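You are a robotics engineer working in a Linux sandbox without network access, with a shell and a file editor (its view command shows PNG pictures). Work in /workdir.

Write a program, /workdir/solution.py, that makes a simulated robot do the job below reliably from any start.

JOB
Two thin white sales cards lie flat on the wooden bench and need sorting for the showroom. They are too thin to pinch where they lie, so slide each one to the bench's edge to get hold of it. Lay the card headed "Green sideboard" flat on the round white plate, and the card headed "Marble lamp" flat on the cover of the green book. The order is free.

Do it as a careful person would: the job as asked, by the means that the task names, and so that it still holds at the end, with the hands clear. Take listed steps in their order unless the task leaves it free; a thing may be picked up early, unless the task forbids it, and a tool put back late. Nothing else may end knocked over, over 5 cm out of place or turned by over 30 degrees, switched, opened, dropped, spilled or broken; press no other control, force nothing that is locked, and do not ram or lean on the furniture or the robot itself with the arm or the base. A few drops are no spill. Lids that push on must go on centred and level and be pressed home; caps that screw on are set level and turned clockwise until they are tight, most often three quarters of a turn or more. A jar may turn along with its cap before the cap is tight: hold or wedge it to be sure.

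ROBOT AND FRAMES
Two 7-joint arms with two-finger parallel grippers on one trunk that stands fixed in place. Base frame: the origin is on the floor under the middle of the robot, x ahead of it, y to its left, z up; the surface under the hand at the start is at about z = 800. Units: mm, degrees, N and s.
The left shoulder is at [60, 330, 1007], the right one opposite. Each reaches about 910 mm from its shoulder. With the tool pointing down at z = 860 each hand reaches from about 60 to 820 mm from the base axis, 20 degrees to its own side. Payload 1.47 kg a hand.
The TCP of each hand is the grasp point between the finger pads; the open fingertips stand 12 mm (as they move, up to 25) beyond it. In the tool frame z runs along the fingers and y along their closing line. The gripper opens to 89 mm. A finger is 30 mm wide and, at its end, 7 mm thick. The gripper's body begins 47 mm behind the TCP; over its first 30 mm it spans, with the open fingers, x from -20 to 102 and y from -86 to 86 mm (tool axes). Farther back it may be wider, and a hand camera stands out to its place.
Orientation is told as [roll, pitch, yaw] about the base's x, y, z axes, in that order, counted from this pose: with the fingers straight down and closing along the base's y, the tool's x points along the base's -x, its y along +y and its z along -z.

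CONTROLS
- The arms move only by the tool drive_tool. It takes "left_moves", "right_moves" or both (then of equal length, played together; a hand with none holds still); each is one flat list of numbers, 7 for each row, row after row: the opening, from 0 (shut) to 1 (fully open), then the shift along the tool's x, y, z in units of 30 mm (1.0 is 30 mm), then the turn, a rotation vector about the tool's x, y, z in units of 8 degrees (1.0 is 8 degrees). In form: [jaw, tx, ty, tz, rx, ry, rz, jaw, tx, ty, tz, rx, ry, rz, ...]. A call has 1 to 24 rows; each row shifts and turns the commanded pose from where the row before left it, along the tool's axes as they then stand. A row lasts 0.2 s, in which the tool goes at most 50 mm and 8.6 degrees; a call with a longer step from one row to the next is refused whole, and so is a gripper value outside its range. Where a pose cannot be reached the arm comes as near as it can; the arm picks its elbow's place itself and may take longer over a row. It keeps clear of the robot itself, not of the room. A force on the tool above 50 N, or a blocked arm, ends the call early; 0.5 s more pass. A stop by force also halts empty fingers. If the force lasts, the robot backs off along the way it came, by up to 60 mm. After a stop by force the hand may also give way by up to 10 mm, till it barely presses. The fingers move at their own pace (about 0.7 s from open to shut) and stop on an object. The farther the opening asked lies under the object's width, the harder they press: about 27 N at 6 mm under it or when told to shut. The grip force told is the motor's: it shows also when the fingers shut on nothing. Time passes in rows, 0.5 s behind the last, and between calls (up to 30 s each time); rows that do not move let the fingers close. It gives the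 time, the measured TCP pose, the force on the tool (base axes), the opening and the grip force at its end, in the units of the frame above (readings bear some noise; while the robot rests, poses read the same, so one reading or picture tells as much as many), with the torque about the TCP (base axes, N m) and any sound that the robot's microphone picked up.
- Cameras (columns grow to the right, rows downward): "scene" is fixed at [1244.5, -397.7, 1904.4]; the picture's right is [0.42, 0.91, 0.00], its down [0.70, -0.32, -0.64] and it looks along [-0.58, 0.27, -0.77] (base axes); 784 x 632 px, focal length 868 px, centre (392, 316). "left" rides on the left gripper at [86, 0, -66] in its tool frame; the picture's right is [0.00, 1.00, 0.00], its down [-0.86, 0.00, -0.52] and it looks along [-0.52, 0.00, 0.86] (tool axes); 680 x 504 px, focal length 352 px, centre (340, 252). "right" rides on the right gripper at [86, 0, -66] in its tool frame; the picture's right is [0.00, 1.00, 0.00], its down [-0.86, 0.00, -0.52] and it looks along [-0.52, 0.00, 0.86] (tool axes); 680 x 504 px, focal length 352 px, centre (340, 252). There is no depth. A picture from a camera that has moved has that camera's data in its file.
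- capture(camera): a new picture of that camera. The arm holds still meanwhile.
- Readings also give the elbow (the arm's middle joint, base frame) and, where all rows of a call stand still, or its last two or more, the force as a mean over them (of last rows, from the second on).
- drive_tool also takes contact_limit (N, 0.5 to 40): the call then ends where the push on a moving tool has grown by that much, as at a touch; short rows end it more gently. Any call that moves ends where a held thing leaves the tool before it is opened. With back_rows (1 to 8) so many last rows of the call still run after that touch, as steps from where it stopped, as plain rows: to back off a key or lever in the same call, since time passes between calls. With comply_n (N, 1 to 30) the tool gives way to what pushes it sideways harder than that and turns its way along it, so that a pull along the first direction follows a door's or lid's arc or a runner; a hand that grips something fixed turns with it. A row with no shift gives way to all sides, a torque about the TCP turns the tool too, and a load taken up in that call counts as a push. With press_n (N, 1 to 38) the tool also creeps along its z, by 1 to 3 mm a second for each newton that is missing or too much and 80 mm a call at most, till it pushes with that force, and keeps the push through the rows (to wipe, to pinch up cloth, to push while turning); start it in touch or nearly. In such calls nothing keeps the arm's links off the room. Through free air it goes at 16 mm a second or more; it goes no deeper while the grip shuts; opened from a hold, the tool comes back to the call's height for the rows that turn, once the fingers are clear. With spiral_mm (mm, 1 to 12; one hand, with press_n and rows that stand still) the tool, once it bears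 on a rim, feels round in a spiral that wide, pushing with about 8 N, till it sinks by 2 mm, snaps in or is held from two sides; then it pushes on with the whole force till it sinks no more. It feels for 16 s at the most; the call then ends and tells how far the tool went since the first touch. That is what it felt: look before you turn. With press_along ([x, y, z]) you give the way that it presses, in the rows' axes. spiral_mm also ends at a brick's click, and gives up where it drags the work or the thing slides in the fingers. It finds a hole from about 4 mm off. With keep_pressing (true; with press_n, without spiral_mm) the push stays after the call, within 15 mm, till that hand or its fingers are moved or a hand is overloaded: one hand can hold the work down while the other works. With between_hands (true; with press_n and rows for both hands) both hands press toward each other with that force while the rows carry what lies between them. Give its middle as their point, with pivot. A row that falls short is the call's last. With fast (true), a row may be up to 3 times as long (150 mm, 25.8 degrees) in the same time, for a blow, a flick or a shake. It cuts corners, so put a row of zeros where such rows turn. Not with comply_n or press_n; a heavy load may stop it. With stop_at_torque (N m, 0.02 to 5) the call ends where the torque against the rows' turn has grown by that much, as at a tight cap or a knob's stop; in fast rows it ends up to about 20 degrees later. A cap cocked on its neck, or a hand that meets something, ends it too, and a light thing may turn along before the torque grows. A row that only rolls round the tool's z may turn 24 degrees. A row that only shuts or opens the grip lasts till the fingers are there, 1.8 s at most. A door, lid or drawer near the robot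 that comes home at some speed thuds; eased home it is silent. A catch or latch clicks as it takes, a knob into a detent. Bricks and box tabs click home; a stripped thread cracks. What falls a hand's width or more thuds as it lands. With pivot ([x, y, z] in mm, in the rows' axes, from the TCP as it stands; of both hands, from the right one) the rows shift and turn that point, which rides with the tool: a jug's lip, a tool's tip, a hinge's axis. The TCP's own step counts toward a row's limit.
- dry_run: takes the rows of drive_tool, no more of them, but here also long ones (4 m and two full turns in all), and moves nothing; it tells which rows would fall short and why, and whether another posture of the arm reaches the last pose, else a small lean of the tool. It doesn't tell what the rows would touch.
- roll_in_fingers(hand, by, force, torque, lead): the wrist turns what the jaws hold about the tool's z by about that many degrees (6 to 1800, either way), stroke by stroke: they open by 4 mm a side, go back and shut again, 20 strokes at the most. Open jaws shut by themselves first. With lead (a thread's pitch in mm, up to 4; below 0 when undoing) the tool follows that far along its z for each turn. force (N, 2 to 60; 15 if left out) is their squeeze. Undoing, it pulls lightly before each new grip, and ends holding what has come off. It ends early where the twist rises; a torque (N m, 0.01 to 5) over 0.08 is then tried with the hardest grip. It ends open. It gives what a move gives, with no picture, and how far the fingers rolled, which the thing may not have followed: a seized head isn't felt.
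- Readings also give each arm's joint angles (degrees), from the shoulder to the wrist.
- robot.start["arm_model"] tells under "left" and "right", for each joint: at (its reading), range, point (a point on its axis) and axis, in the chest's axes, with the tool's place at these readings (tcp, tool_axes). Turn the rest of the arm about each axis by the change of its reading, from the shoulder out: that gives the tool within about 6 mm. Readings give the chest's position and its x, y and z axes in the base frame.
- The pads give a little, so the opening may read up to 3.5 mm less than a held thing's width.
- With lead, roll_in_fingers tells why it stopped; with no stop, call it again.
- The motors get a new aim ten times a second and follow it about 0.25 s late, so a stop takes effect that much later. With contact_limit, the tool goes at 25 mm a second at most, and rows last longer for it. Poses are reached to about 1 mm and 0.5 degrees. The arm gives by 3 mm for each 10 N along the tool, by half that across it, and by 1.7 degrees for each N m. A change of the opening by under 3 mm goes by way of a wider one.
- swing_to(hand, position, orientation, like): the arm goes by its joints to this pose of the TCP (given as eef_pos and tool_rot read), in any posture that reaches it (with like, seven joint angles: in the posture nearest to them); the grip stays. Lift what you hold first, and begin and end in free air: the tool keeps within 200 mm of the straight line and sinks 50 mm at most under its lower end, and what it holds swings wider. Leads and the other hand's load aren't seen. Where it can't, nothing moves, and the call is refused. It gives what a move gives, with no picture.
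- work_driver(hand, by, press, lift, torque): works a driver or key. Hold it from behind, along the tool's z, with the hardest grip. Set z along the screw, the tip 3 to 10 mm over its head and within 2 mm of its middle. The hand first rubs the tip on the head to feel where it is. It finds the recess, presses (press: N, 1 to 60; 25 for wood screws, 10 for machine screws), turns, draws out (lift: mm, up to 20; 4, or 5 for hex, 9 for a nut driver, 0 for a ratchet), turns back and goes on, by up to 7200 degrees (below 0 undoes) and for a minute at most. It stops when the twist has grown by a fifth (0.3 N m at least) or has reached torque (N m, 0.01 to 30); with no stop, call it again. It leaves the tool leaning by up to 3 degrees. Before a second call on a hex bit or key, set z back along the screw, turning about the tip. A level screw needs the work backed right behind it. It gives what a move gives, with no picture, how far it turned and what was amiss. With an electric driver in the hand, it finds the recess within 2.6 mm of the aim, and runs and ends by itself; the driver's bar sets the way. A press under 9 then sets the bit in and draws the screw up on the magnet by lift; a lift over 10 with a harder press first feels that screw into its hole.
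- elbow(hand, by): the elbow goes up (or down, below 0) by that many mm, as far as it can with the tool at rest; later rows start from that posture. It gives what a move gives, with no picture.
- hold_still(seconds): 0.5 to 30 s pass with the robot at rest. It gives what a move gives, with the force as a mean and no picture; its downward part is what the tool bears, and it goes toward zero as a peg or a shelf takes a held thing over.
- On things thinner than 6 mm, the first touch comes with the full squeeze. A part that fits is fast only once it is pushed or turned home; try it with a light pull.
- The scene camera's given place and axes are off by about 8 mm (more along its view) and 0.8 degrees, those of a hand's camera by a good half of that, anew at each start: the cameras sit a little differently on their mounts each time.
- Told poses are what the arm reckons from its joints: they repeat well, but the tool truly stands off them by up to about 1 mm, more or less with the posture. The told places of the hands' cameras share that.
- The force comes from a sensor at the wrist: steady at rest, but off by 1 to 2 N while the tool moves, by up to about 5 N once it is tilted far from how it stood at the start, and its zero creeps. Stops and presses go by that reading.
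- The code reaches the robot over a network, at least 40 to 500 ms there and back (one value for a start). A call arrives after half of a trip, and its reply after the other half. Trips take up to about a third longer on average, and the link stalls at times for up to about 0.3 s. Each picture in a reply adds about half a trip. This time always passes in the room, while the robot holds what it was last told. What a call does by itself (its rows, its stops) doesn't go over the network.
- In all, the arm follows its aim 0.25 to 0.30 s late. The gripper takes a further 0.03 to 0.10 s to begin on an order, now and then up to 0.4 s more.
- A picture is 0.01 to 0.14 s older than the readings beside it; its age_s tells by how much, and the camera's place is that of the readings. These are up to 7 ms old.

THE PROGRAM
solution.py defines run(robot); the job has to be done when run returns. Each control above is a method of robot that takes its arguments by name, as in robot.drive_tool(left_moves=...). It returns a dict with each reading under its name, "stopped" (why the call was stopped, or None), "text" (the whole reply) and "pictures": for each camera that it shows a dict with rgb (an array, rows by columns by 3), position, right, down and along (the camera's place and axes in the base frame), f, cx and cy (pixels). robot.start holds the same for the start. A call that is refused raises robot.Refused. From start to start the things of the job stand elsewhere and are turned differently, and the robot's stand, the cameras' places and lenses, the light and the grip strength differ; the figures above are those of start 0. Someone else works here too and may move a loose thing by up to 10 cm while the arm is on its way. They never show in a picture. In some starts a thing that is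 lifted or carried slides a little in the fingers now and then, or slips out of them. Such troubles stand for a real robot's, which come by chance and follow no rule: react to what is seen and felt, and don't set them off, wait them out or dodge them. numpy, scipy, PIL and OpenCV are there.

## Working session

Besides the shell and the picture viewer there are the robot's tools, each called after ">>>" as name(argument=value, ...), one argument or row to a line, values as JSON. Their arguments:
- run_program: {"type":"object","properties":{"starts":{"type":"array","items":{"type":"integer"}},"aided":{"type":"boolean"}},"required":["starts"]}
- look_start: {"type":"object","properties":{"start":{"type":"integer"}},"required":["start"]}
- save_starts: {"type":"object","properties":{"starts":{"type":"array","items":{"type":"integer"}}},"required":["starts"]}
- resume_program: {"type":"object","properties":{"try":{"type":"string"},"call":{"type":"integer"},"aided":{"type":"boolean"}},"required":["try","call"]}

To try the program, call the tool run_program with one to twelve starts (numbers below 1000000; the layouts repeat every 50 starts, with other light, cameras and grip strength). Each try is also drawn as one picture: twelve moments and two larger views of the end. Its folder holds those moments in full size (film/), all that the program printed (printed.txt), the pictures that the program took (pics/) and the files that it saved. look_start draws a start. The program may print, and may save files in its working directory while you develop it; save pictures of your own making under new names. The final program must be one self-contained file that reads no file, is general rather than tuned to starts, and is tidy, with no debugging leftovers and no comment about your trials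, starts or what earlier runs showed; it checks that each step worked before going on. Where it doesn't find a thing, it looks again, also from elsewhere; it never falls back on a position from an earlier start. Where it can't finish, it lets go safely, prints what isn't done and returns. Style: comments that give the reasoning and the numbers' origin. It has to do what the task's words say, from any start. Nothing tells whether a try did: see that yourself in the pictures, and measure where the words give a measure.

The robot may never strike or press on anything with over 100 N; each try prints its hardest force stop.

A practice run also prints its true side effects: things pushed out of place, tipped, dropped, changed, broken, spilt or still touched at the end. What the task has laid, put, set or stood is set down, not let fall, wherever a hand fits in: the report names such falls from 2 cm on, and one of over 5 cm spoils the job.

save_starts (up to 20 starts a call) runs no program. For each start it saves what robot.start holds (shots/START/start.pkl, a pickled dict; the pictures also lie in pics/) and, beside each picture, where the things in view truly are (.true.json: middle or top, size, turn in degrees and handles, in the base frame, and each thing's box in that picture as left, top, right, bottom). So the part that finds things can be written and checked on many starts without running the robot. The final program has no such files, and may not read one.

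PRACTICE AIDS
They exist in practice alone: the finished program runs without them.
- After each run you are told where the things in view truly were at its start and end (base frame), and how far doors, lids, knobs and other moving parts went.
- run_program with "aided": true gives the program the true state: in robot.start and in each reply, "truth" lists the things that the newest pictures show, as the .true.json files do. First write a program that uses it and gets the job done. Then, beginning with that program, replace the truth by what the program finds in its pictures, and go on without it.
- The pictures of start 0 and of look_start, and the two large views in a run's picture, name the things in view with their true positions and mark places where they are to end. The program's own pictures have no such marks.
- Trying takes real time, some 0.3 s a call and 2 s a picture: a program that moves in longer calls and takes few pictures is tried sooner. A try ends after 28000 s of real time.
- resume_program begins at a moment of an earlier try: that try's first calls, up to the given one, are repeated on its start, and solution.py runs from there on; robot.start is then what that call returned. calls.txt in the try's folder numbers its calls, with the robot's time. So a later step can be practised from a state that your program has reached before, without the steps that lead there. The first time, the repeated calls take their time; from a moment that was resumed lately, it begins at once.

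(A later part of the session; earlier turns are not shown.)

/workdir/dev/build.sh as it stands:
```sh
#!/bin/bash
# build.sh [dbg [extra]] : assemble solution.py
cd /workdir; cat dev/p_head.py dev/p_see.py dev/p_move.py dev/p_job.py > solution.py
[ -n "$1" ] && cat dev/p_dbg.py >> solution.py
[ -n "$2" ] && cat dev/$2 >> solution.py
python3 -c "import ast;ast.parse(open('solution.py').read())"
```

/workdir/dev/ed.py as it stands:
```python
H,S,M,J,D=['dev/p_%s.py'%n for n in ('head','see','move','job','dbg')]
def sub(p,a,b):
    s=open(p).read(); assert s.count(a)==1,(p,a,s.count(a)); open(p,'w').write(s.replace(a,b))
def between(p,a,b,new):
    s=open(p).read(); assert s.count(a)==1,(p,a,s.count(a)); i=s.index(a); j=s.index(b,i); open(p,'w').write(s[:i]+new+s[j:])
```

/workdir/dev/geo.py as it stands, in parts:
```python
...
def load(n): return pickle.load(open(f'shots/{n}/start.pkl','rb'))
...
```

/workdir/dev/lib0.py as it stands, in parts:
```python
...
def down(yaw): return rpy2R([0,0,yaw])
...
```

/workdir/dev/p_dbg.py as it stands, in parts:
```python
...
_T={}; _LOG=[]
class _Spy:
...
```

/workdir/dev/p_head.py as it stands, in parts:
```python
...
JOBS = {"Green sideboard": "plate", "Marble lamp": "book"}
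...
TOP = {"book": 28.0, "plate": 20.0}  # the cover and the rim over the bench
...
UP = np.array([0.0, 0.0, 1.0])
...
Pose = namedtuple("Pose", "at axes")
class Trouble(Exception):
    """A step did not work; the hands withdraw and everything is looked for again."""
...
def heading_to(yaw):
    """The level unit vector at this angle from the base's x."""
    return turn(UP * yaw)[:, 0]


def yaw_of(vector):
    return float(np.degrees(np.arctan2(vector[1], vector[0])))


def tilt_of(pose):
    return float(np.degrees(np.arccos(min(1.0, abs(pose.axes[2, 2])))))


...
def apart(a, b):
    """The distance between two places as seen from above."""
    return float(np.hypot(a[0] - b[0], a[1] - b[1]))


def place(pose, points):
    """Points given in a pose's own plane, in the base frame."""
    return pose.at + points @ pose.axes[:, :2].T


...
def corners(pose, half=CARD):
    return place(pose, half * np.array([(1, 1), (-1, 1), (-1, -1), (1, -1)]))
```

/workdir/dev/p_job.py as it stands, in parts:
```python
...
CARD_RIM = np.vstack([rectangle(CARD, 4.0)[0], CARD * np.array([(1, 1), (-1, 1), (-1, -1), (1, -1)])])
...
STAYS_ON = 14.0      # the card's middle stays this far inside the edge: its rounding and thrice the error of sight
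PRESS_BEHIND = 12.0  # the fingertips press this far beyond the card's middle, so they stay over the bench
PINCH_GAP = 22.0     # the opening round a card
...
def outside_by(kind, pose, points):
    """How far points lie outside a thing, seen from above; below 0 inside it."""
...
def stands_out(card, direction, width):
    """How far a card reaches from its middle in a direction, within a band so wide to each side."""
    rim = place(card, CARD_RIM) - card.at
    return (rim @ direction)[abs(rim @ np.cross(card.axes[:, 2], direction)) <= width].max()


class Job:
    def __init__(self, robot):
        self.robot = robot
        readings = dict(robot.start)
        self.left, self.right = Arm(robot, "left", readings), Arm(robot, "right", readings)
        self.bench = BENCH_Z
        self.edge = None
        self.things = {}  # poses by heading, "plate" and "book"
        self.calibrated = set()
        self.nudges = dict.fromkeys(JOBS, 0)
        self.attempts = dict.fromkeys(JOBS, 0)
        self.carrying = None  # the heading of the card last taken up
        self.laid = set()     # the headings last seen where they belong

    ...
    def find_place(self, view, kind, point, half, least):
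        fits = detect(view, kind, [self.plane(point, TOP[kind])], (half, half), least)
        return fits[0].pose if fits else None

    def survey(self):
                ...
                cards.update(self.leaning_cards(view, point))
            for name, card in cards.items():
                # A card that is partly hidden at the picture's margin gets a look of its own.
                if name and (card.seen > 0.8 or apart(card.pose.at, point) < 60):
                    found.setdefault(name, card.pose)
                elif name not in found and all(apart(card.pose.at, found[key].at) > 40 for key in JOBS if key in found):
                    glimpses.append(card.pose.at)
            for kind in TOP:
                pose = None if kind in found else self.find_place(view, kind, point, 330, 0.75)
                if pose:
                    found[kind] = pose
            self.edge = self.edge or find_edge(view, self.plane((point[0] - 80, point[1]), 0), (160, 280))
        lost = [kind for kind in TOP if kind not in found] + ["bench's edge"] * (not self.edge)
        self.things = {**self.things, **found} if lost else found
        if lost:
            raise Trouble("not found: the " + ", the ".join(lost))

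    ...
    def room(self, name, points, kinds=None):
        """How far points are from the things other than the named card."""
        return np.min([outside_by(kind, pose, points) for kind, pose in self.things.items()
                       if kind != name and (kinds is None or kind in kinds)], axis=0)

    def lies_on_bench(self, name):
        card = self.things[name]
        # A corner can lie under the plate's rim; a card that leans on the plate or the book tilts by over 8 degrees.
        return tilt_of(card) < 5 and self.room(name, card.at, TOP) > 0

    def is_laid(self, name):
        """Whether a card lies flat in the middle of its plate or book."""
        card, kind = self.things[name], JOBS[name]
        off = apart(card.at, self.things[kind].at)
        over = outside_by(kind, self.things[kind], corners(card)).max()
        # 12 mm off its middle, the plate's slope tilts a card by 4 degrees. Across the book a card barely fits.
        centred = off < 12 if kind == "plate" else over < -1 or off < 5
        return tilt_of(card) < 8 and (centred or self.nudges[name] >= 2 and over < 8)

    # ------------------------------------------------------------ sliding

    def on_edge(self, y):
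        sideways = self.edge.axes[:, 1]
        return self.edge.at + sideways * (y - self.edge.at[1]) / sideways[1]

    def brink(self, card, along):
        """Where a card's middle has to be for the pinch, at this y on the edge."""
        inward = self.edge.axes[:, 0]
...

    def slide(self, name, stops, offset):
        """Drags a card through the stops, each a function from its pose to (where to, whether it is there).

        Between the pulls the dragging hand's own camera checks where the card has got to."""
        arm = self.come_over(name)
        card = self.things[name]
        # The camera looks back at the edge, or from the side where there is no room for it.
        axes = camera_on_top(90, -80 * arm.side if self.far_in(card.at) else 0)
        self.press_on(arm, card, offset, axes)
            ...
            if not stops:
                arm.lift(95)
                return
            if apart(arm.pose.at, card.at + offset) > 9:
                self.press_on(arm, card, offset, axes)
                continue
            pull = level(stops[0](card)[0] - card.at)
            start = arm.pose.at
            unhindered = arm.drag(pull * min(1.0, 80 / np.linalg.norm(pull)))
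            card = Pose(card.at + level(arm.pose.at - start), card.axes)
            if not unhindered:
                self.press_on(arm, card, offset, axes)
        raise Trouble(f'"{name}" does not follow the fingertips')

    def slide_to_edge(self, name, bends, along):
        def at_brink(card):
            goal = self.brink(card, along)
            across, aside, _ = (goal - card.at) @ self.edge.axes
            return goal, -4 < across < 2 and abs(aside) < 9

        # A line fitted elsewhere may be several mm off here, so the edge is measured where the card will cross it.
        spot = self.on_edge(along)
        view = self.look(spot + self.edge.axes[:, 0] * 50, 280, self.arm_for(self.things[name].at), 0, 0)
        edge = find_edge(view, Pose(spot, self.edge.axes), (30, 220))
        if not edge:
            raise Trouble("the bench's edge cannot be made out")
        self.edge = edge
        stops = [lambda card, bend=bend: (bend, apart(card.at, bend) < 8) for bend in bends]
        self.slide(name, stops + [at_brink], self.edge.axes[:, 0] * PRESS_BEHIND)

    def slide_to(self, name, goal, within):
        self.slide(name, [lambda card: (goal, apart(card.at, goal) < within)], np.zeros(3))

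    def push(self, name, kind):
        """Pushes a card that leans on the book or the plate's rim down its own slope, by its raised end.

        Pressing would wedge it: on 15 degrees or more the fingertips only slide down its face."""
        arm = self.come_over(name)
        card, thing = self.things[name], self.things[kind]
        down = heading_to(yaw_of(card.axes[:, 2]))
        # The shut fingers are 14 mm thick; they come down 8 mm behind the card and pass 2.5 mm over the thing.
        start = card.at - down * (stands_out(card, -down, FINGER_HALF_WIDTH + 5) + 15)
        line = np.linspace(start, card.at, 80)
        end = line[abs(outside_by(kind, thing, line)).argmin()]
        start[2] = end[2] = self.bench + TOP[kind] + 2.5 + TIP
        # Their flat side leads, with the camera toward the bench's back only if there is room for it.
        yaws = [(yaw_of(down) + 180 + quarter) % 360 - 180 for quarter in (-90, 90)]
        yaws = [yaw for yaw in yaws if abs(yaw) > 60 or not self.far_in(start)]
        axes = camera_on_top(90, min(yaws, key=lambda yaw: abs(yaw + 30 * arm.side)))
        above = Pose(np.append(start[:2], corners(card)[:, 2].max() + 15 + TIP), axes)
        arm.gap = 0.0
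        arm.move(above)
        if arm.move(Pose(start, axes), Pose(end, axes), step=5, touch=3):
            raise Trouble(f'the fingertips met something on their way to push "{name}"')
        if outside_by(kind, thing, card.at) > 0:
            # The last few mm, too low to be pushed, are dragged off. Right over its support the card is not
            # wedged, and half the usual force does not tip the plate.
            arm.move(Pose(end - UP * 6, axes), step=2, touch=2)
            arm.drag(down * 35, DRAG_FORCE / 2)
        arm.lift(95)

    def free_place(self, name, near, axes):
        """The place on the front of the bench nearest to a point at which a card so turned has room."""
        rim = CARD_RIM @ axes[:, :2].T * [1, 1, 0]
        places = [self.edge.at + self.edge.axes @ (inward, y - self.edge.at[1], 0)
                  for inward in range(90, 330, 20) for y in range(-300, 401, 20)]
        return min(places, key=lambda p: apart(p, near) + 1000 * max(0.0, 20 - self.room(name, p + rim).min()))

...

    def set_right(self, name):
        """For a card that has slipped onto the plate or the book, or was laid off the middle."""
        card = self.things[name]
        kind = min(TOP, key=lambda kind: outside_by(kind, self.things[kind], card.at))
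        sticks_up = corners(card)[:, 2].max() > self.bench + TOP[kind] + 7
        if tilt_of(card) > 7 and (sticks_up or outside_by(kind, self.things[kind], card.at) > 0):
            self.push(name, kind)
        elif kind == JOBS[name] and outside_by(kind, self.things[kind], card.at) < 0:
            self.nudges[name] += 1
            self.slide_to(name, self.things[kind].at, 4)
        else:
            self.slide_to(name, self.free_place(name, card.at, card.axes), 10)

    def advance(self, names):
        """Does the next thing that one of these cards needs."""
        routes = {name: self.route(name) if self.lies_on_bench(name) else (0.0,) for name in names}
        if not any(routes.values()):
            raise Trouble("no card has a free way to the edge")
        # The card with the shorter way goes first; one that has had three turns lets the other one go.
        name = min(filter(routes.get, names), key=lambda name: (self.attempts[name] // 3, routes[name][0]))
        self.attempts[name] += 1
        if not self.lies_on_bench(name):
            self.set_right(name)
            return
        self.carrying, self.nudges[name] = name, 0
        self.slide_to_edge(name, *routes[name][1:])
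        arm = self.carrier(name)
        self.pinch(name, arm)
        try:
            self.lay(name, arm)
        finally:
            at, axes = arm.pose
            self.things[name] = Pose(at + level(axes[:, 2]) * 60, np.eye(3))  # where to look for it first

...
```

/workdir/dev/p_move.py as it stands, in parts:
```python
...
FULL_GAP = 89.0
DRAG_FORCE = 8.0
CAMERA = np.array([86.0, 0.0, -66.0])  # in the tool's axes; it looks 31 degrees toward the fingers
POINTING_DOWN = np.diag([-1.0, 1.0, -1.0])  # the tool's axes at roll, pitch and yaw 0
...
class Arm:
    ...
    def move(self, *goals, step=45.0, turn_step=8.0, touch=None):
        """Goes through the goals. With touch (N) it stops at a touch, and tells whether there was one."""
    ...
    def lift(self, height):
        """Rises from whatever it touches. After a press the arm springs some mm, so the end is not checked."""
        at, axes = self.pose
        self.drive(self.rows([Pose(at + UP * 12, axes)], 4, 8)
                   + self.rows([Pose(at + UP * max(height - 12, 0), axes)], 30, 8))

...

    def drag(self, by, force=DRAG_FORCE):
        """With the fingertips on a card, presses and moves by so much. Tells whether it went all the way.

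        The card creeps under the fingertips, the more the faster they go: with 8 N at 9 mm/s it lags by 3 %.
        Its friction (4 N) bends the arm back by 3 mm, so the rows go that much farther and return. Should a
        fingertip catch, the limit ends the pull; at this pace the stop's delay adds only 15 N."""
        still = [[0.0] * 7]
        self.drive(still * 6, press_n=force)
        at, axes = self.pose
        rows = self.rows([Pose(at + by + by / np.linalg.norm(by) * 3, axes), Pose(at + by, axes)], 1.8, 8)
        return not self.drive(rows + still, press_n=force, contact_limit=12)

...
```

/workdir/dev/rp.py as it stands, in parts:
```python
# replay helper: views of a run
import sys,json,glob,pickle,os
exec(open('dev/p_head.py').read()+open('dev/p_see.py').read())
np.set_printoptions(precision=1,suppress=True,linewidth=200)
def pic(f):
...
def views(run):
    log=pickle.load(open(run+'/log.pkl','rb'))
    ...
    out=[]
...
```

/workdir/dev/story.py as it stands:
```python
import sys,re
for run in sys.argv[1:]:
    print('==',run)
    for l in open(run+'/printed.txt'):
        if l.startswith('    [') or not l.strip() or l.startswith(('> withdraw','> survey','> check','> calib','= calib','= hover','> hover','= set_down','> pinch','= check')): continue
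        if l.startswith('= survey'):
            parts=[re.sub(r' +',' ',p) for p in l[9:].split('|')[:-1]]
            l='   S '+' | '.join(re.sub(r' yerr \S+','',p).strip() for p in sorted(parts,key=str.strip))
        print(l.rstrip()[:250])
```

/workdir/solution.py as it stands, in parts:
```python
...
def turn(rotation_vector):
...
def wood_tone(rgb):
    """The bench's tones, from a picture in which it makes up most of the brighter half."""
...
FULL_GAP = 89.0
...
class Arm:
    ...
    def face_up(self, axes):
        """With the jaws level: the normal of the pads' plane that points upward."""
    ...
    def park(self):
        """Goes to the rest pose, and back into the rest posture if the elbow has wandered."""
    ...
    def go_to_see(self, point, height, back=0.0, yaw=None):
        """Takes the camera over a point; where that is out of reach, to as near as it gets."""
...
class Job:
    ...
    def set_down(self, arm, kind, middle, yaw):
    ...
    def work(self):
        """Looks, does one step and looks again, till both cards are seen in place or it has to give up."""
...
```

```bash
cd /workdir && python3 - <<'EOF'
exec(open('dev/ed.py').read())
sub(J,"""        self.nudges = dict.fromkeys(JOBS, 0)
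""","")
sub(J,"""                pose = None if kind in found else self.find_place(view, kind, point, 330, 0.75)
""","""                # A card may hide part of the outline; right where the thing was, half of it is proof enough.
                pose = None if kind in found else self.find_place(view, kind, point, 330, 0.5 if kind == hint else 0.75)
""")
between(J,"    def lies_on_bench(self, name):","    # ------------------------------------------------------------ sliding",'''    def lies_on_bench(self, name):
        card = self.things[name]
        if self.room(name, place(card, CARD_RIM), TOP).min() > 3:
            return True
        # A corner can lie under the plate's rim; a card that leans on the plate or the book tilts by over 8 degrees.
        return tilt_of(card) < 5 and self.room(name, card.at, TOP) > 0

    def is_laid(self, name):
        """Whether a card lies flat in the middle of its plate or book."""
        card, kind = self.things[name], JOBS[name]
        off = apart(card.at, self.things[kind].at)
        over = outside_by(kind, self.things[kind], corners(card)).max()
        # 13 mm off its middle, the plate's slope tilts a card by 5 degrees. Across the book a card barely fits.
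        centred = off < 13 if kind == "plate" else over < -1 or off < 5
        return centred and tilt_of(card) < 8

''')
sub(J,"    def slide(self, name, stops, offset):","    def slide(self, name, stops, offset, force):")
sub(J,"arm.drag(pull * min(1.0, 80 / np.linalg.norm(pull)))","arm.drag(pull * min(1.0, 80 / np.linalg.norm(pull)), force)")
sub(J,"self.edge.axes[:, 0] * PRESS_BEHIND)","self.edge.axes[:, 0] * PRESS_BEHIND, DRAG_FORCE)")
sub(J,'''    def slide_to(self, name, goal, within):
        self.slide(name, [lambda card: (goal, apart(card.at, goal) < within)], np.zeros(3))

''','')
sub(J,"""        down = heading_to(yaw_of(card.axes[:, 2]))
""","""        down = heading_to(yaw_of(card.axes[:, 2]))
        if down @ (card.at - thing.at) < 0:
            raise Trouble(f'"{name}" does not lean away from the {kind}')
""")
between(J,"        if outside_by(kind, thing, card.at) > 0:\n            # The last few","    def free_place",'''        # The last few mm, too low to be pushed, are dragged off: right over its support the card is not wedged.
        arm.move(Pose(end - UP * 6, axes), step=2, touch=2)
        arm.drag(down * 35, LIGHT_FORCE)
        arm.lift(95)

''')
between(J,"    def set_right(self, name):","    def advance(self, names):",'''    def set_right(self, name):
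        """For a card that has slipped onto the plate or the book, or was laid off the middle."""
        card = self.things[name]
        kind = min(TOP, key=lambda kind: outside_by(kind, self.things[kind], card.at))
        thing = self.things[kind]
        inside = -outside_by(kind, thing, card.at)
        if inside < 0 and tilt_of(card) > 7:
            self.push(name, kind)
            return
        goal, within = (thing.at, 4) if kind == JOBS[name] else (self.free_place(name, card.at, card.axes), 10)
        # Pressed near its outer end, a card is helped along by the plate's slope; pressed in its middle, it wedges.
        # The whole fingertip has to be on the card, and so far inside the rim or the cover that nothing tips.
        outward = heading_to(yaw_of(card.at - thing.at))
        offset = outward * min(stands_out(card, outward, 5) - 22, inside - 20)
        self.slide(name, [lambda card: (goal, apart(card.at, goal) < within)], offset, LIGHT_FORCE)

''')
sub(J,"        self.carrying, self.nudges[name] = name, 0\n","        self.carrying = name\n")
sub(J,"PRESS_BEHIND = 12.0 ","DRAG_FORCE = 8.0     # on a card on the bench\nLIGHT_FORCE = 4.0    # on a card on the plate or the book: about their own weight, too little to tip or shift them\nPRESS_BEHIND = 12.0 ")
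sub(M,"DRAG_FORCE = 8.0\n","")
sub(M,"def drag(self, by, force=DRAG_FORCE):","def drag(self, by, force):")
EOF
grep -n "nudges\|slide_to(" dev/p_*.py; grep -n "Looking\|^> " runs/021_start16/printed.txt | sed -n 1,60p | cut -c1-100; grep -n "calibrate" runs/021_start16/printed.txt; head -3 runs/021_start16/calls.txt
```

```text
1:> withdraw
6:> survey
30:> calibrate left 
36:> calibrate right 
42:> survey
53:> slide Marble lamp  
62:> pinch Marble lamp right
70:> check_hold Marble lamp right 
73:> hover right book 
77:Looking INJECTED drop right 28
78:Looking again: the card slipped out of the fingers
79:> withdraw
84:> survey
93:> set_right Marble lamp
94:> push Marble lamp book
104:> withdraw
107:> survey
118:> slide Marble lamp  
129:> pinch Marble lamp right
137:> check_hold Marble lamp right 
140:> hover right book 
143:> check_hold Marble lamp right 
146:> set_down right book  -5.555016066911062
153:> withdraw
156:> survey
162:> slide Green sideboard  
174:> pinch Green sideboard left
182:> check_hold Green sideboard left 
185:> hover left plate 
189:Looking INJECTED drop left -25
190:Looking again: the card slipped out of the fingers
191:> withdraw
196:> survey
203:> set_right Green sideboard
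204:> slide Green sideboard  
212:Looking again: "Green sideboard" is not under the fingertips
213:> withdraw
217:> survey
224:> set_right Green sideboard
225:> push Green sideboard plate
230:> withdraw
233:> survey
238:> set_right Green sideboard
239:> push Green sideboard plate
245:> withdraw
248:> survey
253:> set_right Green sideboard
254:> push Green sideboard plate
260:> withdraw
263:> survey
268:> set_right Green sideboard
269:> push Green sideboard plate
275:> withdraw
278:> survey
283:> set_right Green sideboard
284:> push Green sideboard plate
290:> withdraw
293:> survey
298:> set_right Green sideboard
299:> push Green sideboard plate
30:> calibrate left 
35:= calibrate [0.45, 0.79, 3.17, -0.12, -0.22, -0.1] bench 800.2
36:> calibrate right 
41:= calibrate [0.05, -2.87, -3.43, -0.11, 0.03, 0.08] bench 800.4
1 1.7 s drive_tool
2 6.3 s swing_to
3 8.9 s drive_tool
```

```bash
cd /workdir && sed -n 186,204p runs/021_start16/printed.txt | cut -c1-150; cat > dev/x_res.py <<'EOF'


def run(robot):
    r=_Spy(robot)
    r.start=dict(robot.start); r.start['pictures']={c:{'rgb':np.random.randint(0,255,(20,20,3)).astype(np.uint8)} for c in ('left','right')}
    job=Job(r)
    for a in (job.left,job.right):
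        a.wood=np.array(_WOOD[a.name]); a.mount=np.array(_MOUNT[a.name]); job.calibrated.add(a)
    job.carrying=_CARRY
    if _PRE: _PRE(job,r)
    n=[0]; adv=job.advance
    class Enough(Exception): pass
    def advance(names):
        n[0]+=1
        if n[0]>_MAX: raise Enough
        adv([_CARRY] if _CARRY in names else names)
    job.advance=advance
    il=job.is_laid
    def is_laid(name):
        ok=il(name)
        if ok and name==_CARRY: print('Looking LAID'); raise Enough
        return ok
    job.is_laid=is_laid
    try: job.work()
    except Enough: pass
    finally: _pk.dump(_LOG,open('log.pkl','wb'))
    print('\n'.join([' '*100]*22))
def _off(along,across):
    def pre(job,r):
        arm=job.left
        r.capture(camera='left'); r.capture(camera='right')
        job.right.gap=FULL_GAP; job.right.go_to_see(np.array([755.,120,800]),460,110); r.capture(camera='right'); job.right.park()
        t=_T['sideboard sales card']; p=_T['side plate']
        job.things={'plate':Pose(np.array(p['centre'],float),np.eye(3)),'book':Pose(np.array([711.,-157,828]),np.eye(3))}
        at,axes=arm.pose; arm.gap=0.0
        n=arm.face_up(axes); x=heading_to(t['yaw']); x=x-UP*(x@n)/n[2]; x/=np.linalg.norm(x)
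        arm.held=Pose((np.array(t['centre'])-at)@axes,axes.T@np.column_stack([x,np.cross(n,x),n]))
        mid=job.things['plate'].at+turn(UP*t['yaw'])@np.array([along,across,0.])
        job.set_down(arm,'plate',mid,yaw_of(axes[:,2]))
        job.things[_CARRY]=Pose(mid,np.eye(3))
    return pre
EOF
cat > dev/res.py <<'EOF'
# res.py RUN carry max [pre] : build a resume harness
import sys,subprocess
exec(open('dev/rp.py').read())
run=sys.argv[1]
log=pickle.load(open(run+'/log.pkl','rb'))
wood={c:wood_tone(pic(f'{run}/pics/000_{c}.png')['rgb']).tolist() for c in ('left','right')}
subprocess.run(['dev/build.sh','dbg','x_res.py'])
open('solution.py','a').write(f"_WOOD={wood}\n_MOUNT={ {k:v.tolist() for k,v in log[-1][3].items()} }\n_CARRY={'Green sideboard' if sys.argv[2]=='g' else 'Marble lamp'!r}\n_MAX={sys.argv[3]}\n_PRE={sys.argv[4] if len(sys.argv)>4 else None}\n")
EOF
python3 dev/res.py runs/021_start16 g 4; tail -5 solution.py
```

```text
    [243] t=385.8 drive l [610.3, 165.0, 880.5] F=[2.4, 1.6, 1.8] w=0.3 q=[38, 17, -10, 126, -101, 43, 49] el=[173, 253, 1272] 
    [244] t=387.4 drive l [561.0, 144.1, 907.7] F=[2.5, 1.6, 1.7] w=30.0 q=[42, 9, -7, 133, -95, 48, 46] el=[135, 271, 1289] 
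    [245] t=389.1 drive l [561.3, 143.9, 907.7] F=[2.5, 1.5, 1.8] w=0.0 q=[42, 9, -7, 133, -95, 48, 46] el=[135, 271, 1289] 
Looking INJECTED drop left -25
Looking again: the card slipped out of the fingers
> withdraw
    [246] t=391.3 drive l [520.5, 126.1, 931.4] F=[2.7, 1.3, 1.9] w=21.9 q=[45, 2, -3, 137, -88, 53, 42] el=[106, 288, 1298] 
    [247] t=392.8 drive l [520.6, 126.0, 943.2] F=[2.6, 1.5, 1.8] w=21.9 q=[45, 0, -3, 137, -87, 54, 40] el=[101, 294, 1300] 
    [248] t=396.6 drive r [390.7, -379.4, 1148.5] F=[0.4, -0.2, 0.8] w=88.8 q=[47, -55, -30, 127, -32, 84, 22] el=[-67, -503, 1213] 
    [249] t=399.5 drive l [390.5, 379.2, 1151.2] F=[1.2, 0.2, -0.2] w=88.8 q=[39, -51, -27, 127, -27, 81, 17] el=[-80, 474, 1226] 
> survey
    [251] t=401.6 drive l [528.8, 166.6, 1018.9] F=[1.6, 0.8, 0.9] w=88.8 q=[46, -15, -22, 132, -29, 37, 43] el=[55, 364, 1303] 
    [253] t=405.1 drive l [389.3, 380.8, 1147.4] F=[1.3, 0.0, 0.0] w=88.8 q=[39, -53, -27, 129, -27, 80, 17] el=[-84, 477, 1222] 
    [255] t=408.3 drive r [488.3, -81.5, 1018.9] F=[0.5, 0.1, 1.1] w=88.8 q=[57, -13, -20, 130, -34, 42, 58] el=[64, -357, 1303] 
    [257] t=412.0 drive r [389.3, -379.0, 1150.2] F=[0.3, 0.4, 1.0] w=88.8 q=[47, -55, -30, 127, -32, 84, 23] el=[-66, -503, 1214] 
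    [259] t=415.2 drive l [635.2, 195.9, 1021.2] F=[1.7, 0.4, 0.5] w=88.8 q=[54, 4, -40, 116, -9, 32, 21] el=[122, 302, 1297] 
= survey Green [633.1 179.5 820.8] err [-0.9 -0.5  0.8] yerr 0.6 tilt 1.8/0 | Marbl [569.7 -78.6 828.4] err [-0.3  0.4  0.4] yerr -0.0 tilt 2.2/0 | bo
> set_right Green sideboard
> slide Green sideboard  
_WOOD={'left': [0.4719829559326172, 0.08280229568481445, 4.903602600097656], 'right': [0.45055103302001953, 0.0943136215209961, 4.8962931632995605]}
_MOUNT={'left': [0.44839291958513905, 0.7917431248284001, 3.168203550233392, -0.11642578277299843, -0.21766968220287272, -0.1041142534154367], 'right': [0.05373107705534654, -2.8673086801671066, -3.4267995239900126, -0.10504228840309801, 0.028431812202282063, 0.07879705813079624]}
_CARRY='Green sideboard'
_MAX=4
_PRE=None
```

>>> resume_program(
  try="021_start16",
  call=249,
  aided=true,
)

```text
start 16: the program ran to its end; ended at 588 s after 101 calls; force stops 0; side effects: none; picture: runs/027_start16/film.png
truly, at the start (base frame, mm): sideboard sales card middle [397.0, 174.0, 800.0], turned 122.0 degrees; side plate middle [716.0, 196.0, 810.0], turned 113.0 degrees; lamp sales card middle [355.0, -160.0, 800.0], turned 87.0 degrees; dark linen book middle [571.0, -76.0, 814.0], turned 165.0 degrees; kitchen scale tare button middle [629.0, -465.0, 819.0], slid to -0.0 (shut 0.0, open 2.0); kitchen scale middle [715.0, -410.0, 809.0], turned -90.0 degrees; right cabinet door middle [856.0, -115.0, 1000.0], turned to 0.0 degrees (shut 0.0, open 100.0); ink pad lid middle [743.0, 410.0, 814.0], turned to -0.0 degrees (shut 0.0, open 175.0)
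truly, at the end (base frame, mm): sideboard sales card middle [687.0, 191.0, 814.0], turned 157.0 degrees; side plate middle [716.0, 196.0, 810.0], turned 113.0 degrees; lamp sales card middle [570.0, -79.0, 828.0], turned 76.0 degrees; dark linen book middle [571.0, -76.0, 814.0], turned 165.0 degrees; right cabinet door middle [856.0, -115.0, 1000.0], turned to 0.0 degrees (shut 0.0, open 100.0); left cabinet door middle [856.0, 114.0, 1000.0], turned to 0.0 degrees (shut 0.0, open 100.0)
truly, parts that move: kitchen scale tare button slides from 0 (shut) to 2 (open) mm: -0 at the start, -0 to -0 on the way, -0 at the end; right cabinet door turns from 0 (shut) to 100 (open) degrees: 0 at the start, 0 to 0 on the way, 0 at the end; ink pad lid turns from 0 (shut) to 175 (open) degrees: -0 at the start, -0 to -0 on the way, -0 at the end; left cabinet door turns from 0 (shut) to 100 (open) degrees: 0 at the start, 0 to 0 on the way, 0 at the end
n [686.3 190.4 815.8] err [-0.7 -0.6  1.8] yerr 0.7 tilt 6.7/6 | plate [715.5 195.6 820. ] err [-0.5 -0.4  0. ] | Marbl [570.1 -78.5 828.4] err [0.1 0.5 0.4] yerr 0.0 tilt 2.1/0 | book [571.3 -75.7 824.7] err [ 0.3  0.3 -3.3] yerr -0.4 tilt 0.0/0 | edge [318.6  89.2 800. ] 0.1
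```

```bash
cd /workdir && grep -v "^ *$" runs/027_start16/printed.txt | cut -c1-130 | grep -v "drive [lr] \[3[89]" | sed -n 1,110p; ls runs/027_start16/pics | tr '\n' ' '
```

```text
> withdraw
> survey
    [2] t=402.2 drive l [339.0, 151.6, 1040.6] F=[1.6, 0.8, 0.2] w=88.8 q=[42, -48, 2, 152, -23, 56, 53] el=[-76, 453, 1242] 
    [6] t=408.7 drive r [337.8, -151.3, 1038.8] F=[0.4, 0.5, 0.9] w=88.8 q=[51, -48, -5, 152, -29, 59, 59] el=[-53, -476, 1240] 
    [9] t=412.1 drive r [491.8, -80.3, 939.4] F=[0.3, -0.1, 0.8] w=88.8 q=[41, -6, -8, 138, -44, 27, 69] el=[81, -321, 1304] 
    [13] t=419.5 drive l [578.0, 229.8, 1040.0] F=[1.9, 0.8, 0.6] w=88.8 q=[50, -12, -36, 126, -23, 37, 29] el=[71, 365, 1302] 
= survey Marbl [569.9 -78.8 827.7] err [-0.1  0.2 -0.3] yerr -0.0 tilt 1.8/0 | book [571.1 -75.9 824.8] err [ 0.1  0.1 -3.2] yerr 
> set_right Green sideboard
> slide Green sideboard   4.0
    [16] t=422.9 drive l [581.2, 180.6, 925.7] F=[1.4, 0.6, 0.4] w=88.8 q=[52, 5, -35, 128, -10, 26, 26] el=[125, 296, 1295] 
    [18] t=426.3 drive l [636.5, 180.6, 864.7] F=[0.8, 0.0, 0.2] w=0.0 q=[29, 31, -18, 93, 11, 58, -73] el=[237, 250, 1232] 
    [19] t=428.3 drive l [636.9, 180.4, 844.6] F=[0.7, 0.2, 1.2] w=0.0 q=[29, 33, -17, 94, 11, 55, -72] el=[243, 247, 1227] stoppe
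    [21] t=430.6 drive l [637.0, 180.3, 844.5] F=[-0.5, 0.5, 4.0] w=0.0 q=[29, 33, -17, 94, 11, 55, -72] el=[243, 247, 1227] 
    [22] t=436.1 drive l [679.3, 187.5, 838.0] F=[-0.2, 0.1, 2.3] w=0.0 q=[25, 41, -16, 82, 12, 59, -74] el=[275, 247, 1195] 
    [23] t=441.8 drive l [719.6, 194.5, 832.4] F=[0.0, 0.1, 3.5] w=0.0 q=[21, 50, -15, 67, 12, 65, -74] el=[305, 251, 1157] 
    [24] t=442.8 drive l [718.4, 194.8, 832.4] F=[1.6, 0.2, 3.5] w=0.0 q=[21, 50, -15, 68, 12, 64, -74] el=[304, 251, 1159] 
Looking again: "Green sideboard" is not under the fingertips
> withdraw
    [26] t=446.0 drive l [717.4, 193.7, 926.9] F=[0.5, 0.3, 0.1] w=0.0 q=[20, 46, -15, 58, 11, 77, -73] el=[295, 259, 1175] 
    [28] t=452.0 swing l [389.9, 379.6, 1150.3] F=[1.5, 0.7, 0.6] w=88.5 q=[41, -52, -28, 128, -28, 81, 19] el=[-79, 481, 1223] 
> survey
    [30] t=454.1 drive l [551.5, 180.4, 1018.6] F=[1.8, 0.8, 1.0] w=88.5 q=[50, -12, -30, 130, -28, 36, 39] el=[69, 360, 1303] 
    [34] t=460.2 drive r [488.8, -78.7, 1019.6] F=[0.5, -0.3, 1.3] w=88.8 q=[46, -12, -10, 130, -30, 41, 55] el=[58, -345, 1304] 
    [38] t=467.6 drive l [634.9, 197.6, 1019.8] F=[1.7, 0.8, 1.2] w=88.5 q=[57, 4, -43, 116, -9, 32, 21] el=[122, 301, 1297] 
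= survey Green [653.7 184.6 818.1] err [-1.3 -0.4  1.1] yerr 0.6 tilt 8.5/8 | Marbl [570.2 -78.5 828.5] err [0.2 0.5 0.5] yerr 0.0
> set_right Green sideboard
> slide Green sideboard   4.0
    [41] t=470.8 drive l [600.0, 184.5, 925.5] F=[1.7, 0.9, 0.4] w=88.5 q=[55, 9, -39, 124, -2, 27, 19] el=[136, 280, 1290] 
    [43] t=474.3 drive l [639.4, 181.1, 864.5] F=[0.6, 0.2, 0.1] w=0.0 q=[30, 31, -19, 93, 12, 57, -73] el=[238, 248, 1231] 
    [44] t=476.2 drive l [638.8, 181.0, 843.9] F=[0.6, 0.1, 1.2] w=0.0 q=[29, 33, -18, 94, 12, 55, -73] el=[244, 246, 1226] stoppe
    [46] t=478.5 drive l [639.1, 181.0, 843.5] F=[1.1, -0.4, 3.5] w=0.0 q=[29, 33, -18, 94, 12, 54, -73] el=[243, 246, 1226] 
    [47] t=483.9 drive l [681.2, 188.9, 837.9] F=[-0.7, -0.2, 3.1] w=0.0 q=[25, 41, -17, 81, 13, 59, -74] el=[275, 246, 1194] 
    [48] t=487.8 drive l [702.5, 192.9, 834.9] F=[1.9, 0.4, 3.2] w=0.0 q=[23, 46, -16, 74, 13, 62, -74] el=[291, 248, 1175] 
Looking again: "Green sideboard" is not under the fingertips
> withdraw
    [50] t=490.3 drive l [700.9, 192.5, 928.9] F=[0.4, 0.4, 0.5] w=0.0 q=[22, 41, -16, 66, 11, 74, -73] el=[280, 257, 1194] 
    [52] t=496.2 swing l [390.2, 380.1, 1150.4] F=[1.3, 0.5, 0.4] w=88.8 q=[41, -52, -28, 127, -28, 82, 19] el=[-78, 481, 1224] 
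> survey
    [54] t=498.4 drive l [572.3, 185.4, 1019.2] F=[1.8, 0.6, 0.5] w=88.8 q=[52, -9, -33, 127, -25, 34, 36] el=[82, 349, 1303] 
    [58] t=504.5 drive r [489.6, -77.9, 1019.5] F=[0.2, 0.7, 1.2] w=88.8 q=[45, -12, -9, 130, -30, 41, 55] el=[58, -344, 1304] 
= survey Green [654.5 184.6 818.1] err [-0.5 -0.4  1.1] yerr 0.3 tilt 8.8/8 | plate [714.9 195.6 820. ] err [-1.1 -0.4  0. ] | Mar
> set_right Green sideboard
> slide Green sideboard   4.0
    [62] t=513.2 drive l [600.9, 185.0, 925.4] F=[1.5, 0.9, 0.5] w=88.8 q=[56, 9, -41, 124, -1, 27, 18] el=[137, 277, 1290] 
    [64] t=517.3 drive l [638.0, 181.7, 864.9] F=[0.5, 0.1, 0.3] w=0.0 q=[31, 31, -20, 93, 12, 57, -73] el=[237, 246, 1231] 
    [65] t=519.3 drive l [638.4, 182.0, 844.0] F=[0.9, 0.5, 1.1] w=0.0 q=[30, 33, -19, 94, 13, 55, -74] el=[243, 244, 1226] stoppe
    [67] t=521.5 drive l [638.8, 181.8, 843.5] F=[-0.3, 0.5, 3.6] w=0.0 q=[30, 33, -19, 94, 13, 55, -74] el=[243, 243, 1225] 
    [68] t=527.0 drive l [681.0, 188.7, 838.1] F=[0.0, -0.6, 2.1] w=0.0 q=[26, 41, -18, 81, 14, 59, -75] el=[275, 244, 1194] 
    [69] t=530.6 drive l [700.2, 193.3, 835.8] F=[1.5, 0.3, 3.8] w=0.0 q=[24, 45, -18, 75, 14, 62, -75] el=[289, 246, 1178] 
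Looking again: "Green sideboard" is not under the fingertips
> withdraw
    [71] t=533.0 drive l [699.1, 192.2, 927.2] F=[0.8, 0.4, -0.4] w=0.0 q=[23, 41, -17, 67, 12, 74, -74] el=[277, 255, 1197] 
    [73] t=538.2 swing l [390.9, 380.1, 1149.6] F=[1.1, 0.5, 0.4] w=88.8 q=[41, -52, -28, 127, -28, 82, 18] el=[-77, 481, 1224] 
> survey
    [75] t=540.5 drive l [572.7, 184.5, 1020.3] F=[1.6, 0.6, 0.4] w=88.8 q=[52, -9, -33, 126, -25, 35, 36] el=[82, 348, 1303] 
    [79] t=547.4 drive r [488.1, -80.1, 1020.1] F=[0.1, 0.1, 0.9] w=88.8 q=[44, -13, -8, 131, -30, 41, 55] el=[55, -345, 1304] 
= survey Green [661.9 186.1 817.3] err [-0.1 -0.9  1.3] yerr 0.5 tilt 7.9/7 | plate [715.5 195.2 820. ] err [-0.5 -0.8  0. ] | Mar
> set_right Green sideboard
> slide Green sideboard   4.0
    [83] t=554.1 drive l [608.1, 187.3, 925.1] F=[1.7, 0.9, 0.4] w=88.8 q=[58, 11, -43, 122, 2, 28, 15] el=[141, 269, 1287] 
    [85] t=557.5 drive l [638.5, 182.1, 864.6] F=[0.8, 0.3, 0.3] w=0.0 q=[32, 31, -21, 94, 13, 57, -74] el=[235, 244, 1232] 
    [86] t=559.5 drive l [637.5, 183.0, 844.0] F=[0.9, 0.3, 0.5] w=0.0 q=[31, 33, -20, 94, 13, 55, -74] el=[241, 242, 1226] stoppe
    [88] t=561.8 drive l [638.8, 182.7, 843.4] F=[1.9, 0.4, 3.2] w=0.0 q=[31, 33, -20, 94, 13, 54, -74] el=[242, 241, 1225] 
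    [89] t=567.3 drive l [680.8, 190.3, 838.7] F=[-0.8, -0.1, 3.8] w=0.0 q=[27, 41, -19, 82, 14, 59, -75] el=[274, 242, 1194] 
    [90] t=570.2 drive l [693.0, 192.5, 837.5] F=[1.4, 1.0, 3.7] w=0.0 q=[25, 44, -19, 78, 14, 61, -75] el=[283, 243, 1185] 
Looking again: "Green sideboard" is not under the fingertips
> withdraw
    [92] t=573.5 drive l [691.5, 192.6, 928.0] F=[0.5, 0.4, 0.5] w=0.0 q=[24, 39, -19, 70, 12, 73, -74] el=[269, 253, 1204] 
    [94] t=579.3 swing l [389.9, 380.2, 1150.2] F=[1.5, 0.8, 0.4] w=88.8 q=[41, -52, -28, 127, -28, 82, 19] el=[-78, 481, 1223] 
> survey
    [96] t=581.5 drive l [579.9, 186.0, 1018.7] F=[2.0, 0.9, 0.8] w=88.8 q=[54, -8, -35, 126, -24, 34, 34] el=[87, 344, 1303] 
    [100] t=588.0 drive r [488.8, -78.2, 1019.0] F=[0.1, 0.1, 0.9] w=88.8 q=[43, -12, -7, 130, -29, 41, 55] el=[57, -342, 1304] 
= survey Green [686.3 190.4 815.8] err [-0.7 -0.6  1.8] yerr 0.7 tilt 6.7/6 | plate [715.5 195.6 820. ] err [-0.5 -0.4  0. ] | Mar
292_left.json 292_left.png 296_right.json 296_right.png 299_right.json 299_right.png 303_left.json 303_left.png 307_left.json 307_left.png 310_left.json 310_left.png 315_left.json 315_left.png 322_left.json 322_left.png 326_right.json 326_right.png 330_left.json 330_left.png 334_left.json 334_left.png 337_left.json 337_left.png 341_left.json 341_left.png 348_left.json 348_left.png 352_right.json 352_right.png 356_left.json 356_left.png 359_left.json 359_left.png 364_left.json 364_left.png 370_left.json 370_left.png 374_right.json 374_right.png 378_left.json 378_left.png 382_left.json 382_left.png 386_left.json 386_left.png 392_left.json 392_left.png 397_right.json 397_right.png 
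```

```bash
cd /workdir && python3 - <<'EOF'
exec(open('dev/ed.py').read())
between(J,"    def set_right(self, name):","    def advance(self, names):",'''    def set_right(self, name):
        """For a card that has slipped onto the plate or the book, or was laid off the middle."""
        card = self.things[name]
        kind = min(TOP, key=lambda kind: outside_by(kind, self.things[kind], card.at))
        thing = self.things[kind]
        inside = -outside_by(kind, thing, card.at)
        on_rim = kind == "plate" and outside_by(kind, thing, corners(card)).max() > 0
        if inside < 0 and tilt_of(card) > 7:
            self.push(name, kind)
        elif kind == JOBS[name] and not on_rim:
            # Pressed near its outer end, a card is helped along by the plate's slope. The whole fingertip
            # has to be on the card, and so far inside the rim or the cover that nothing tips.
            outward = heading_to(yaw_of(card.at - thing.at))
            offset = outward * min(stands_out(card, outward, 5) - 22, inside - 20)
            self.slide(name, [lambda card: (thing.at, apart(card.at, thing.at) < 4)], offset, LIGHT_FORCE)
        else:
            # From the rim a card follows the fingertips only uphill, so it is taken off and begun anew. Pressed
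            # behind its middle, it tips outward once it is far enough over; the next step pushes it down.
            way = heading_to(yaw_of(card.at - thing.at if on_rim else self.free_place(name, card.at, card.axes) - card.at))
            self.slide(name, [lambda card: (card.at + way * 25, outside_by(kind, thing, card.at) > 3)],
                       -way * 15, LIGHT_FORCE)

''')
EOF
python3 dev/res.py runs/021_start16 g 5
```

```text
(no output)
```

>>> resume_program(
  try="021_start16",
  call=249,
  aided=true,
)

```text
start 16: the program ran to its end; ended at 649 s after 142 calls; force stops 0; side effects: none; picture: runs/028_start16/film.png
truly, at the start (base frame, mm): sideboard sales card middle [397.0, 174.0, 800.0], turned 122.0 degrees; side plate middle [716.0, 196.0, 810.0], turned 113.0 degrees; lamp sales card middle [355.0, -160.0, 800.0], turned 87.0 degrees; dark linen book middle [571.0, -76.0, 814.0], turned 165.0 degrees; kitchen scale tare button middle [629.0, -465.0, 819.0], slid to -0.0 (shut 0.0, open 2.0); kitchen scale middle [715.0, -410.0, 809.0], turned -90.0 degrees; right cabinet door middle [856.0, -115.0, 1000.0], turned to 0.0 degrees (shut 0.0, open 100.0); ink pad lid middle [743.0, 410.0, 814.0], turned to -0.0 degrees (shut 0.0, open 175.0)
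truly, at the end (base frame, mm): sideboard sales card middle [714.0, 203.0, 810.0], turned 143.0 degrees; side plate middle [716.0, 195.0, 810.0], turned 113.0 degrees; lamp sales card middle [570.0, -79.0, 828.0], turned 76.0 degrees; dark linen book middle [571.0, -76.0, 814.0], turned 165.0 degrees; right cabinet door middle [856.0, -115.0, 1000.0], turned to 0.0 degrees (shut 0.0, open 100.0); left cabinet door middle [856.0, 114.0, 1000.0], turned to 0.0 degrees (shut 0.0, open 100.0)
truly, parts that move: kitchen scale tare button slides from 0 (shut) to 2 (open) mm: -0 at the start, -0 to -0 on the way, -0 at the end; right cabinet door turns from 0 (shut) to 100 (open) degrees: 0 at the start, 0 to 0 on the way, 0 at the end; ink pad lid turns from 0 (shut) to 175 (open) degrees: -0 at the start, -0 to -0 on the way, -0 at the end; left cabinet door turns from 0 (shut) to 100 (open) degrees: 0 at the start, 0 to 0 on the way, 0 at the end
 810.5] err [-1.  -0.5  0.5] yerr 0.2 tilt 3.9/3 | plate [714.9 194.8 820. ] err [-1.1 -0.2  0. ] | Marbl [570.1 -78.6 828.5] err [0.1 0.4 0.5] yerr -0.0 tilt 2.2/0 | book [571.3 -75.7 824.8] err [ 0.3  0.3 -3.2] yerr -0.4 tilt 0.0/0 | edge [318.8  19.6 800. ] 0.1
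Looking LAID
```

```bash
cd /workdir && python3 dev/story.py runs/028_start16;  grep -v "^ *$" runs/028_start16/printed.txt | cut -c1-100 | grep -v "drive [lr] \[3[89]" | sed -n 1,50p
```

```text
== runs/028_start16
   S Green [634.1 179.8 822.2] err [ 0.1 -0.2 2.2] tilt 2.1/0 | Marbl [569.8 -78.8 827.6] err [-0.2 0.2 -0.4] tilt 1.8/0 | book [571.1 -75.9 824.9] err [ 0.1 0.1 -3.1] tilt 0.0/0 | plate [714.5 194.5 819.9] err [-1.5 -1.5 -0.1]
> set_right Green sideboard
> slide Green sideboard   4.0
= slide Green [614.  171.6 819.4] err [ 3.  -4.4  1.4] yerr 1.2 tilt 1.2/14 edge [318.7  66.1 800. ]
   S Green [610.3 175.3 819.4] err [-0.7 -0.7 1.4] tilt 14.9/14 | Marbl [570.1 -78.3 828.3] err [0.1 0.7 0.3] tilt 2.5/0 | book [571.3 -75.4 824.7] err [ 0.3 0.6 -3.3] tilt 0.0/0 | plate [715.2 195.7 820. ] err [-0.8 -0.3 0. ]
> set_right Green sideboard
> push Green sideboard plate
   S Green [564. 169.4 801.2] err [ 0. -0.6 1.2] tilt 0.9/0 | Marbl [570. -78.5 828.1] err [-0. 0.5 0.1] tilt 2.2/0 | book [571.1 -75.7 824.7] err [ 0.1 0.3 -3.3] tilt 0.0/0 | plate [715.6 194.8 820. ] err [-0.4 -0.2 0. ]
> slide Green sideboard   8.0
= slide Green [337.5 104.6 799. ] err [ 0.5 -0.4 -1. ] yerr 0.2 tilt 0.4/0 edge [318.8  19.6 800. ]
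> set_down left plate  23.3463823101201
   S Green [713. 202.5 810.5] err [-1. -0.5 0.5] tilt 3.9/3 | Marbl [570.1 -78.6 828.5] err [0.1 0.4 0.5] tilt 2.2/0 | book [571.3 -75.7 824.8] err [ 0.3 0.3 -3.2] tilt 0.0/0 | plate [714.9 194.8 820. ] err [-1.1 -0.2 0. ]
Looking LAID
> withdraw
> survey
    [2] t=401.5 drive l [338.7, 150.6, 1039.4] F=[1.3, 0.9, 0.5] w=88.8 q=[42, -48, 2, 152, -23, 57,
    [6] t=407.2 drive r [337.3, -150.7, 1038.7] F=[0.4, 0.0, 1.4] w=88.8 q=[51, -49, -4, 152, -29, 5
    [9] t=412.0 drive r [491.7, -80.1, 939.4] F=[0.4, 0.4, 0.8] w=88.8 q=[41, -6, -8, 138, -43, 27, 
    [13] t=419.4 drive l [577.6, 229.2, 1041.0] F=[1.7, 0.6, 0.8] w=88.8 q=[50, -12, -36, 126, -23, 
    [17] t=426.7 drive r [577.7, -130.2, 1040.2] F=[0.4, 0.1, 0.9] w=88.8 q=[49, -4, -24, 119, -21, 
    [21] t=432.3 drive l [368.2, 329.8, 1039.9] F=[1.4, 0.6, 0.3] w=88.8 q=[33, -67, -24, 158, -35, 
    [25] t=436.8 drive r [368.3, -328.4, 1039.8] F=[0.6, 0.0, 0.9] w=88.8 q=[33, -66, -23, 158, -35,
    [29] t=442.3 drive l [358.5, 19.5, 1039.6] F=[1.7, 0.9, 0.2] w=88.8 q=[45, -23, 10, 134, -25, 53
    [32] t=446.4 drive l [577.8, 40.5, 1041.1] F=[1.6, 0.7, 0.8] w=88.8 q=[34, 5, -1, 108, -23, 44, 
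= survey Marbl [569.8 -78.8 827.6] err [-0.2  0.2 -0.4] yerr -0.0 tilt 1.8/0 | book [571.1 -75.9 824
> set_right Green sideboard
> slide Green sideboard   4.0
    [35] t=449.8 drive l [581.1, 178.7, 925.4] F=[1.7, 0.6, 0.8] w=88.8 q=[24, 4, -7, 128, -14, 27, 
    [37] t=453.1 drive l [648.4, 183.2, 864.4] F=[0.4, 0.4, 0.6] w=0.0 q=[12, 32, 2, 90, -1, 58, -65
    [38] t=454.9 drive l [648.0, 182.2, 844.4] F=[0.4, 0.3, 1.1] w=0.0 q=[12, 34, 2, 91, -2, 56, -65
    [40] t=457.3 drive l [648.4, 182.0, 844.0] F=[0.3, 0.5, 3.5] w=0.0 q=[12, 33, 2, 92, -2, 55, -65
    [41] t=461.8 drive l [623.3, 177.1, 843.3] F=[-1.3, 0.1, 5.0] w=0.0 q=[13, 29, 3, 98, -2, 53, -6
    [43] t=464.9 drive l [624.7, 179.3, 936.4] F=[0.5, 0.4, 0.2] w=0.0 q=[12, 24, 3, 91, -2, 66, -64
= slide Green [614.  171.6 819.4] err [ 3.  -4.4  1.4] yerr 1.2 tilt 1.2/14 edge [318.7  66.1 800. ]
> withdraw
    [45] t=469.5 swing l [390.0, 380.3, 1149.6] F=[1.3, 0.5, 0.5] w=88.5 q=[41, -52, -28, 127, -28, 
> survey
    [47] t=471.6 drive l [533.4, 171.7, 1021.1] F=[1.8, 0.9, 1.1] w=88.5 q=[49, -15, -26, 132, -31, 
    [51] t=478.5 drive r [489.3, -79.0, 1020.1] F=[0.0, -0.1, 1.6] w=88.8 q=[46, -12, -10, 130, -30,
    [55] t=485.0 drive l [634.5, 195.4, 1019.1] F=[2.1, 0.8, 1.1] w=88.5 q=[56, 4, -42, 116, -9, 33,
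= survey Green [610.3 175.3 819.4] err [-0.7 -0.7  1.4] yerr 0.1 tilt 14.9/14 | Marbl [570.1 -78.3 8
> set_right Green sideboard
> push Green sideboard plate
    [58] t=487.6 drive l [556.4, 175.5, 925.0] F=[1.1, 0.7, 0.6] w=88.5 q=[57, 0, -39, 132, -16, 26,
    [60] t=491.1 drive l [697.2, 172.1, 876.9] F=[0.3, 0.3, 0.6] w=0.0 q=[26, 44, -18, 70, 14, 68, -
    [61] t=496.2 drive l [617.7, 175.3, 846.7] F=[0.7, 0.3, 0.3] w=0.0 q=[33, 29, -21, 100, 12, 53, 
    [62] t=497.4 drive l [618.1, 174.9, 844.7] F=[0.4, 0.4, 0.7] w=0.0 q=[33, 30, -20, 100, 12, 52, 
    [63] t=499.3 drive l [618.2, 174.6, 843.6] F=[-0.8, 0.2, 4.0] w=0.0 q=[33, 30, -20, 100, 13, 52,
    [64] t=504.8 drive l [584.4, 175.8, 824.6] F=[-1.9, 0.8, 5.9] w=0.0 q=[34, 26, -20, 109, 12, 47,
    [65] t=505.6 drive l [584.4, 175.8, 824.6] F=[1.1, 0.1, 3.5] w=0.0 q=[34, 26, -20, 109, 12, 47, 
    [66] t=507.6 drive l [583.6, 176.0, 917.9] F=[0.4, 0.2, 0.1] w=0.0 q=[35, 18, -21, 104, 8, 60, -
> withdraw
    [67] t=509.1 drive l [583.8, 175.8, 929.5] F=[0.5, 0.4, 0.0] w=0.0 q=[35, 17, -21, 102, 7, 62, -
    [69] t=513.5 swing l [390.5, 380.6, 1150.4] F=[1.4, 0.6, 0.4] w=88.8 q=[41, -52, -28, 127, -28, 
> survey
    [71] t=515.7 drive l [527.7, 174.3, 1019.0] F=[1.7, 0.7, 1.0] w=88.8 q=[49, -16, -26, 134, -31, 
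    [75] t=522.0 drive r [488.9, -77.9, 1019.9] F=[0.7, 0.3, 1.0] w=88.8 q=[44, -12, -8, 130, -30, 4
    [79] t=528.4 drive l [634.4, 195.8, 1020.1] F=[1.6, 0.8, 0.8] w=88.8 q=[56, 4, -41, 116, -9, 32,
= survey Green [564.  169.4 801.2] err [ 0.  -0.6  1.2] yerr -0.2 tilt 0.9/0 | Marbl [570.  -78.5 82
    [82] t=532.6 drive l [315.4, 105.8, 983.6] F=[1.7, 0.9, 0.4] w=88.8 q=[63, -40, -10, 153, -31, 5
> slide Green sideboard   8.0
    [85] t=534.7 drive l [510.8, 169.8, 925.5] F=[1.5, 0.4, 0.5] w=88.8 q=[59, -9, -37, 139, -28, 29
    [87] t=537.4 drive l [574.5, 169.3, 865.4] F=[0.5, 0.3, 0.1] w=0.0 q=[50, 24, -37, 108, 18, 53, 
```

```bash
cd /workdir && python3 dev/res.py runs/018_start10 g 4 "_off(-22,6)"
```

```text
(no output)
```

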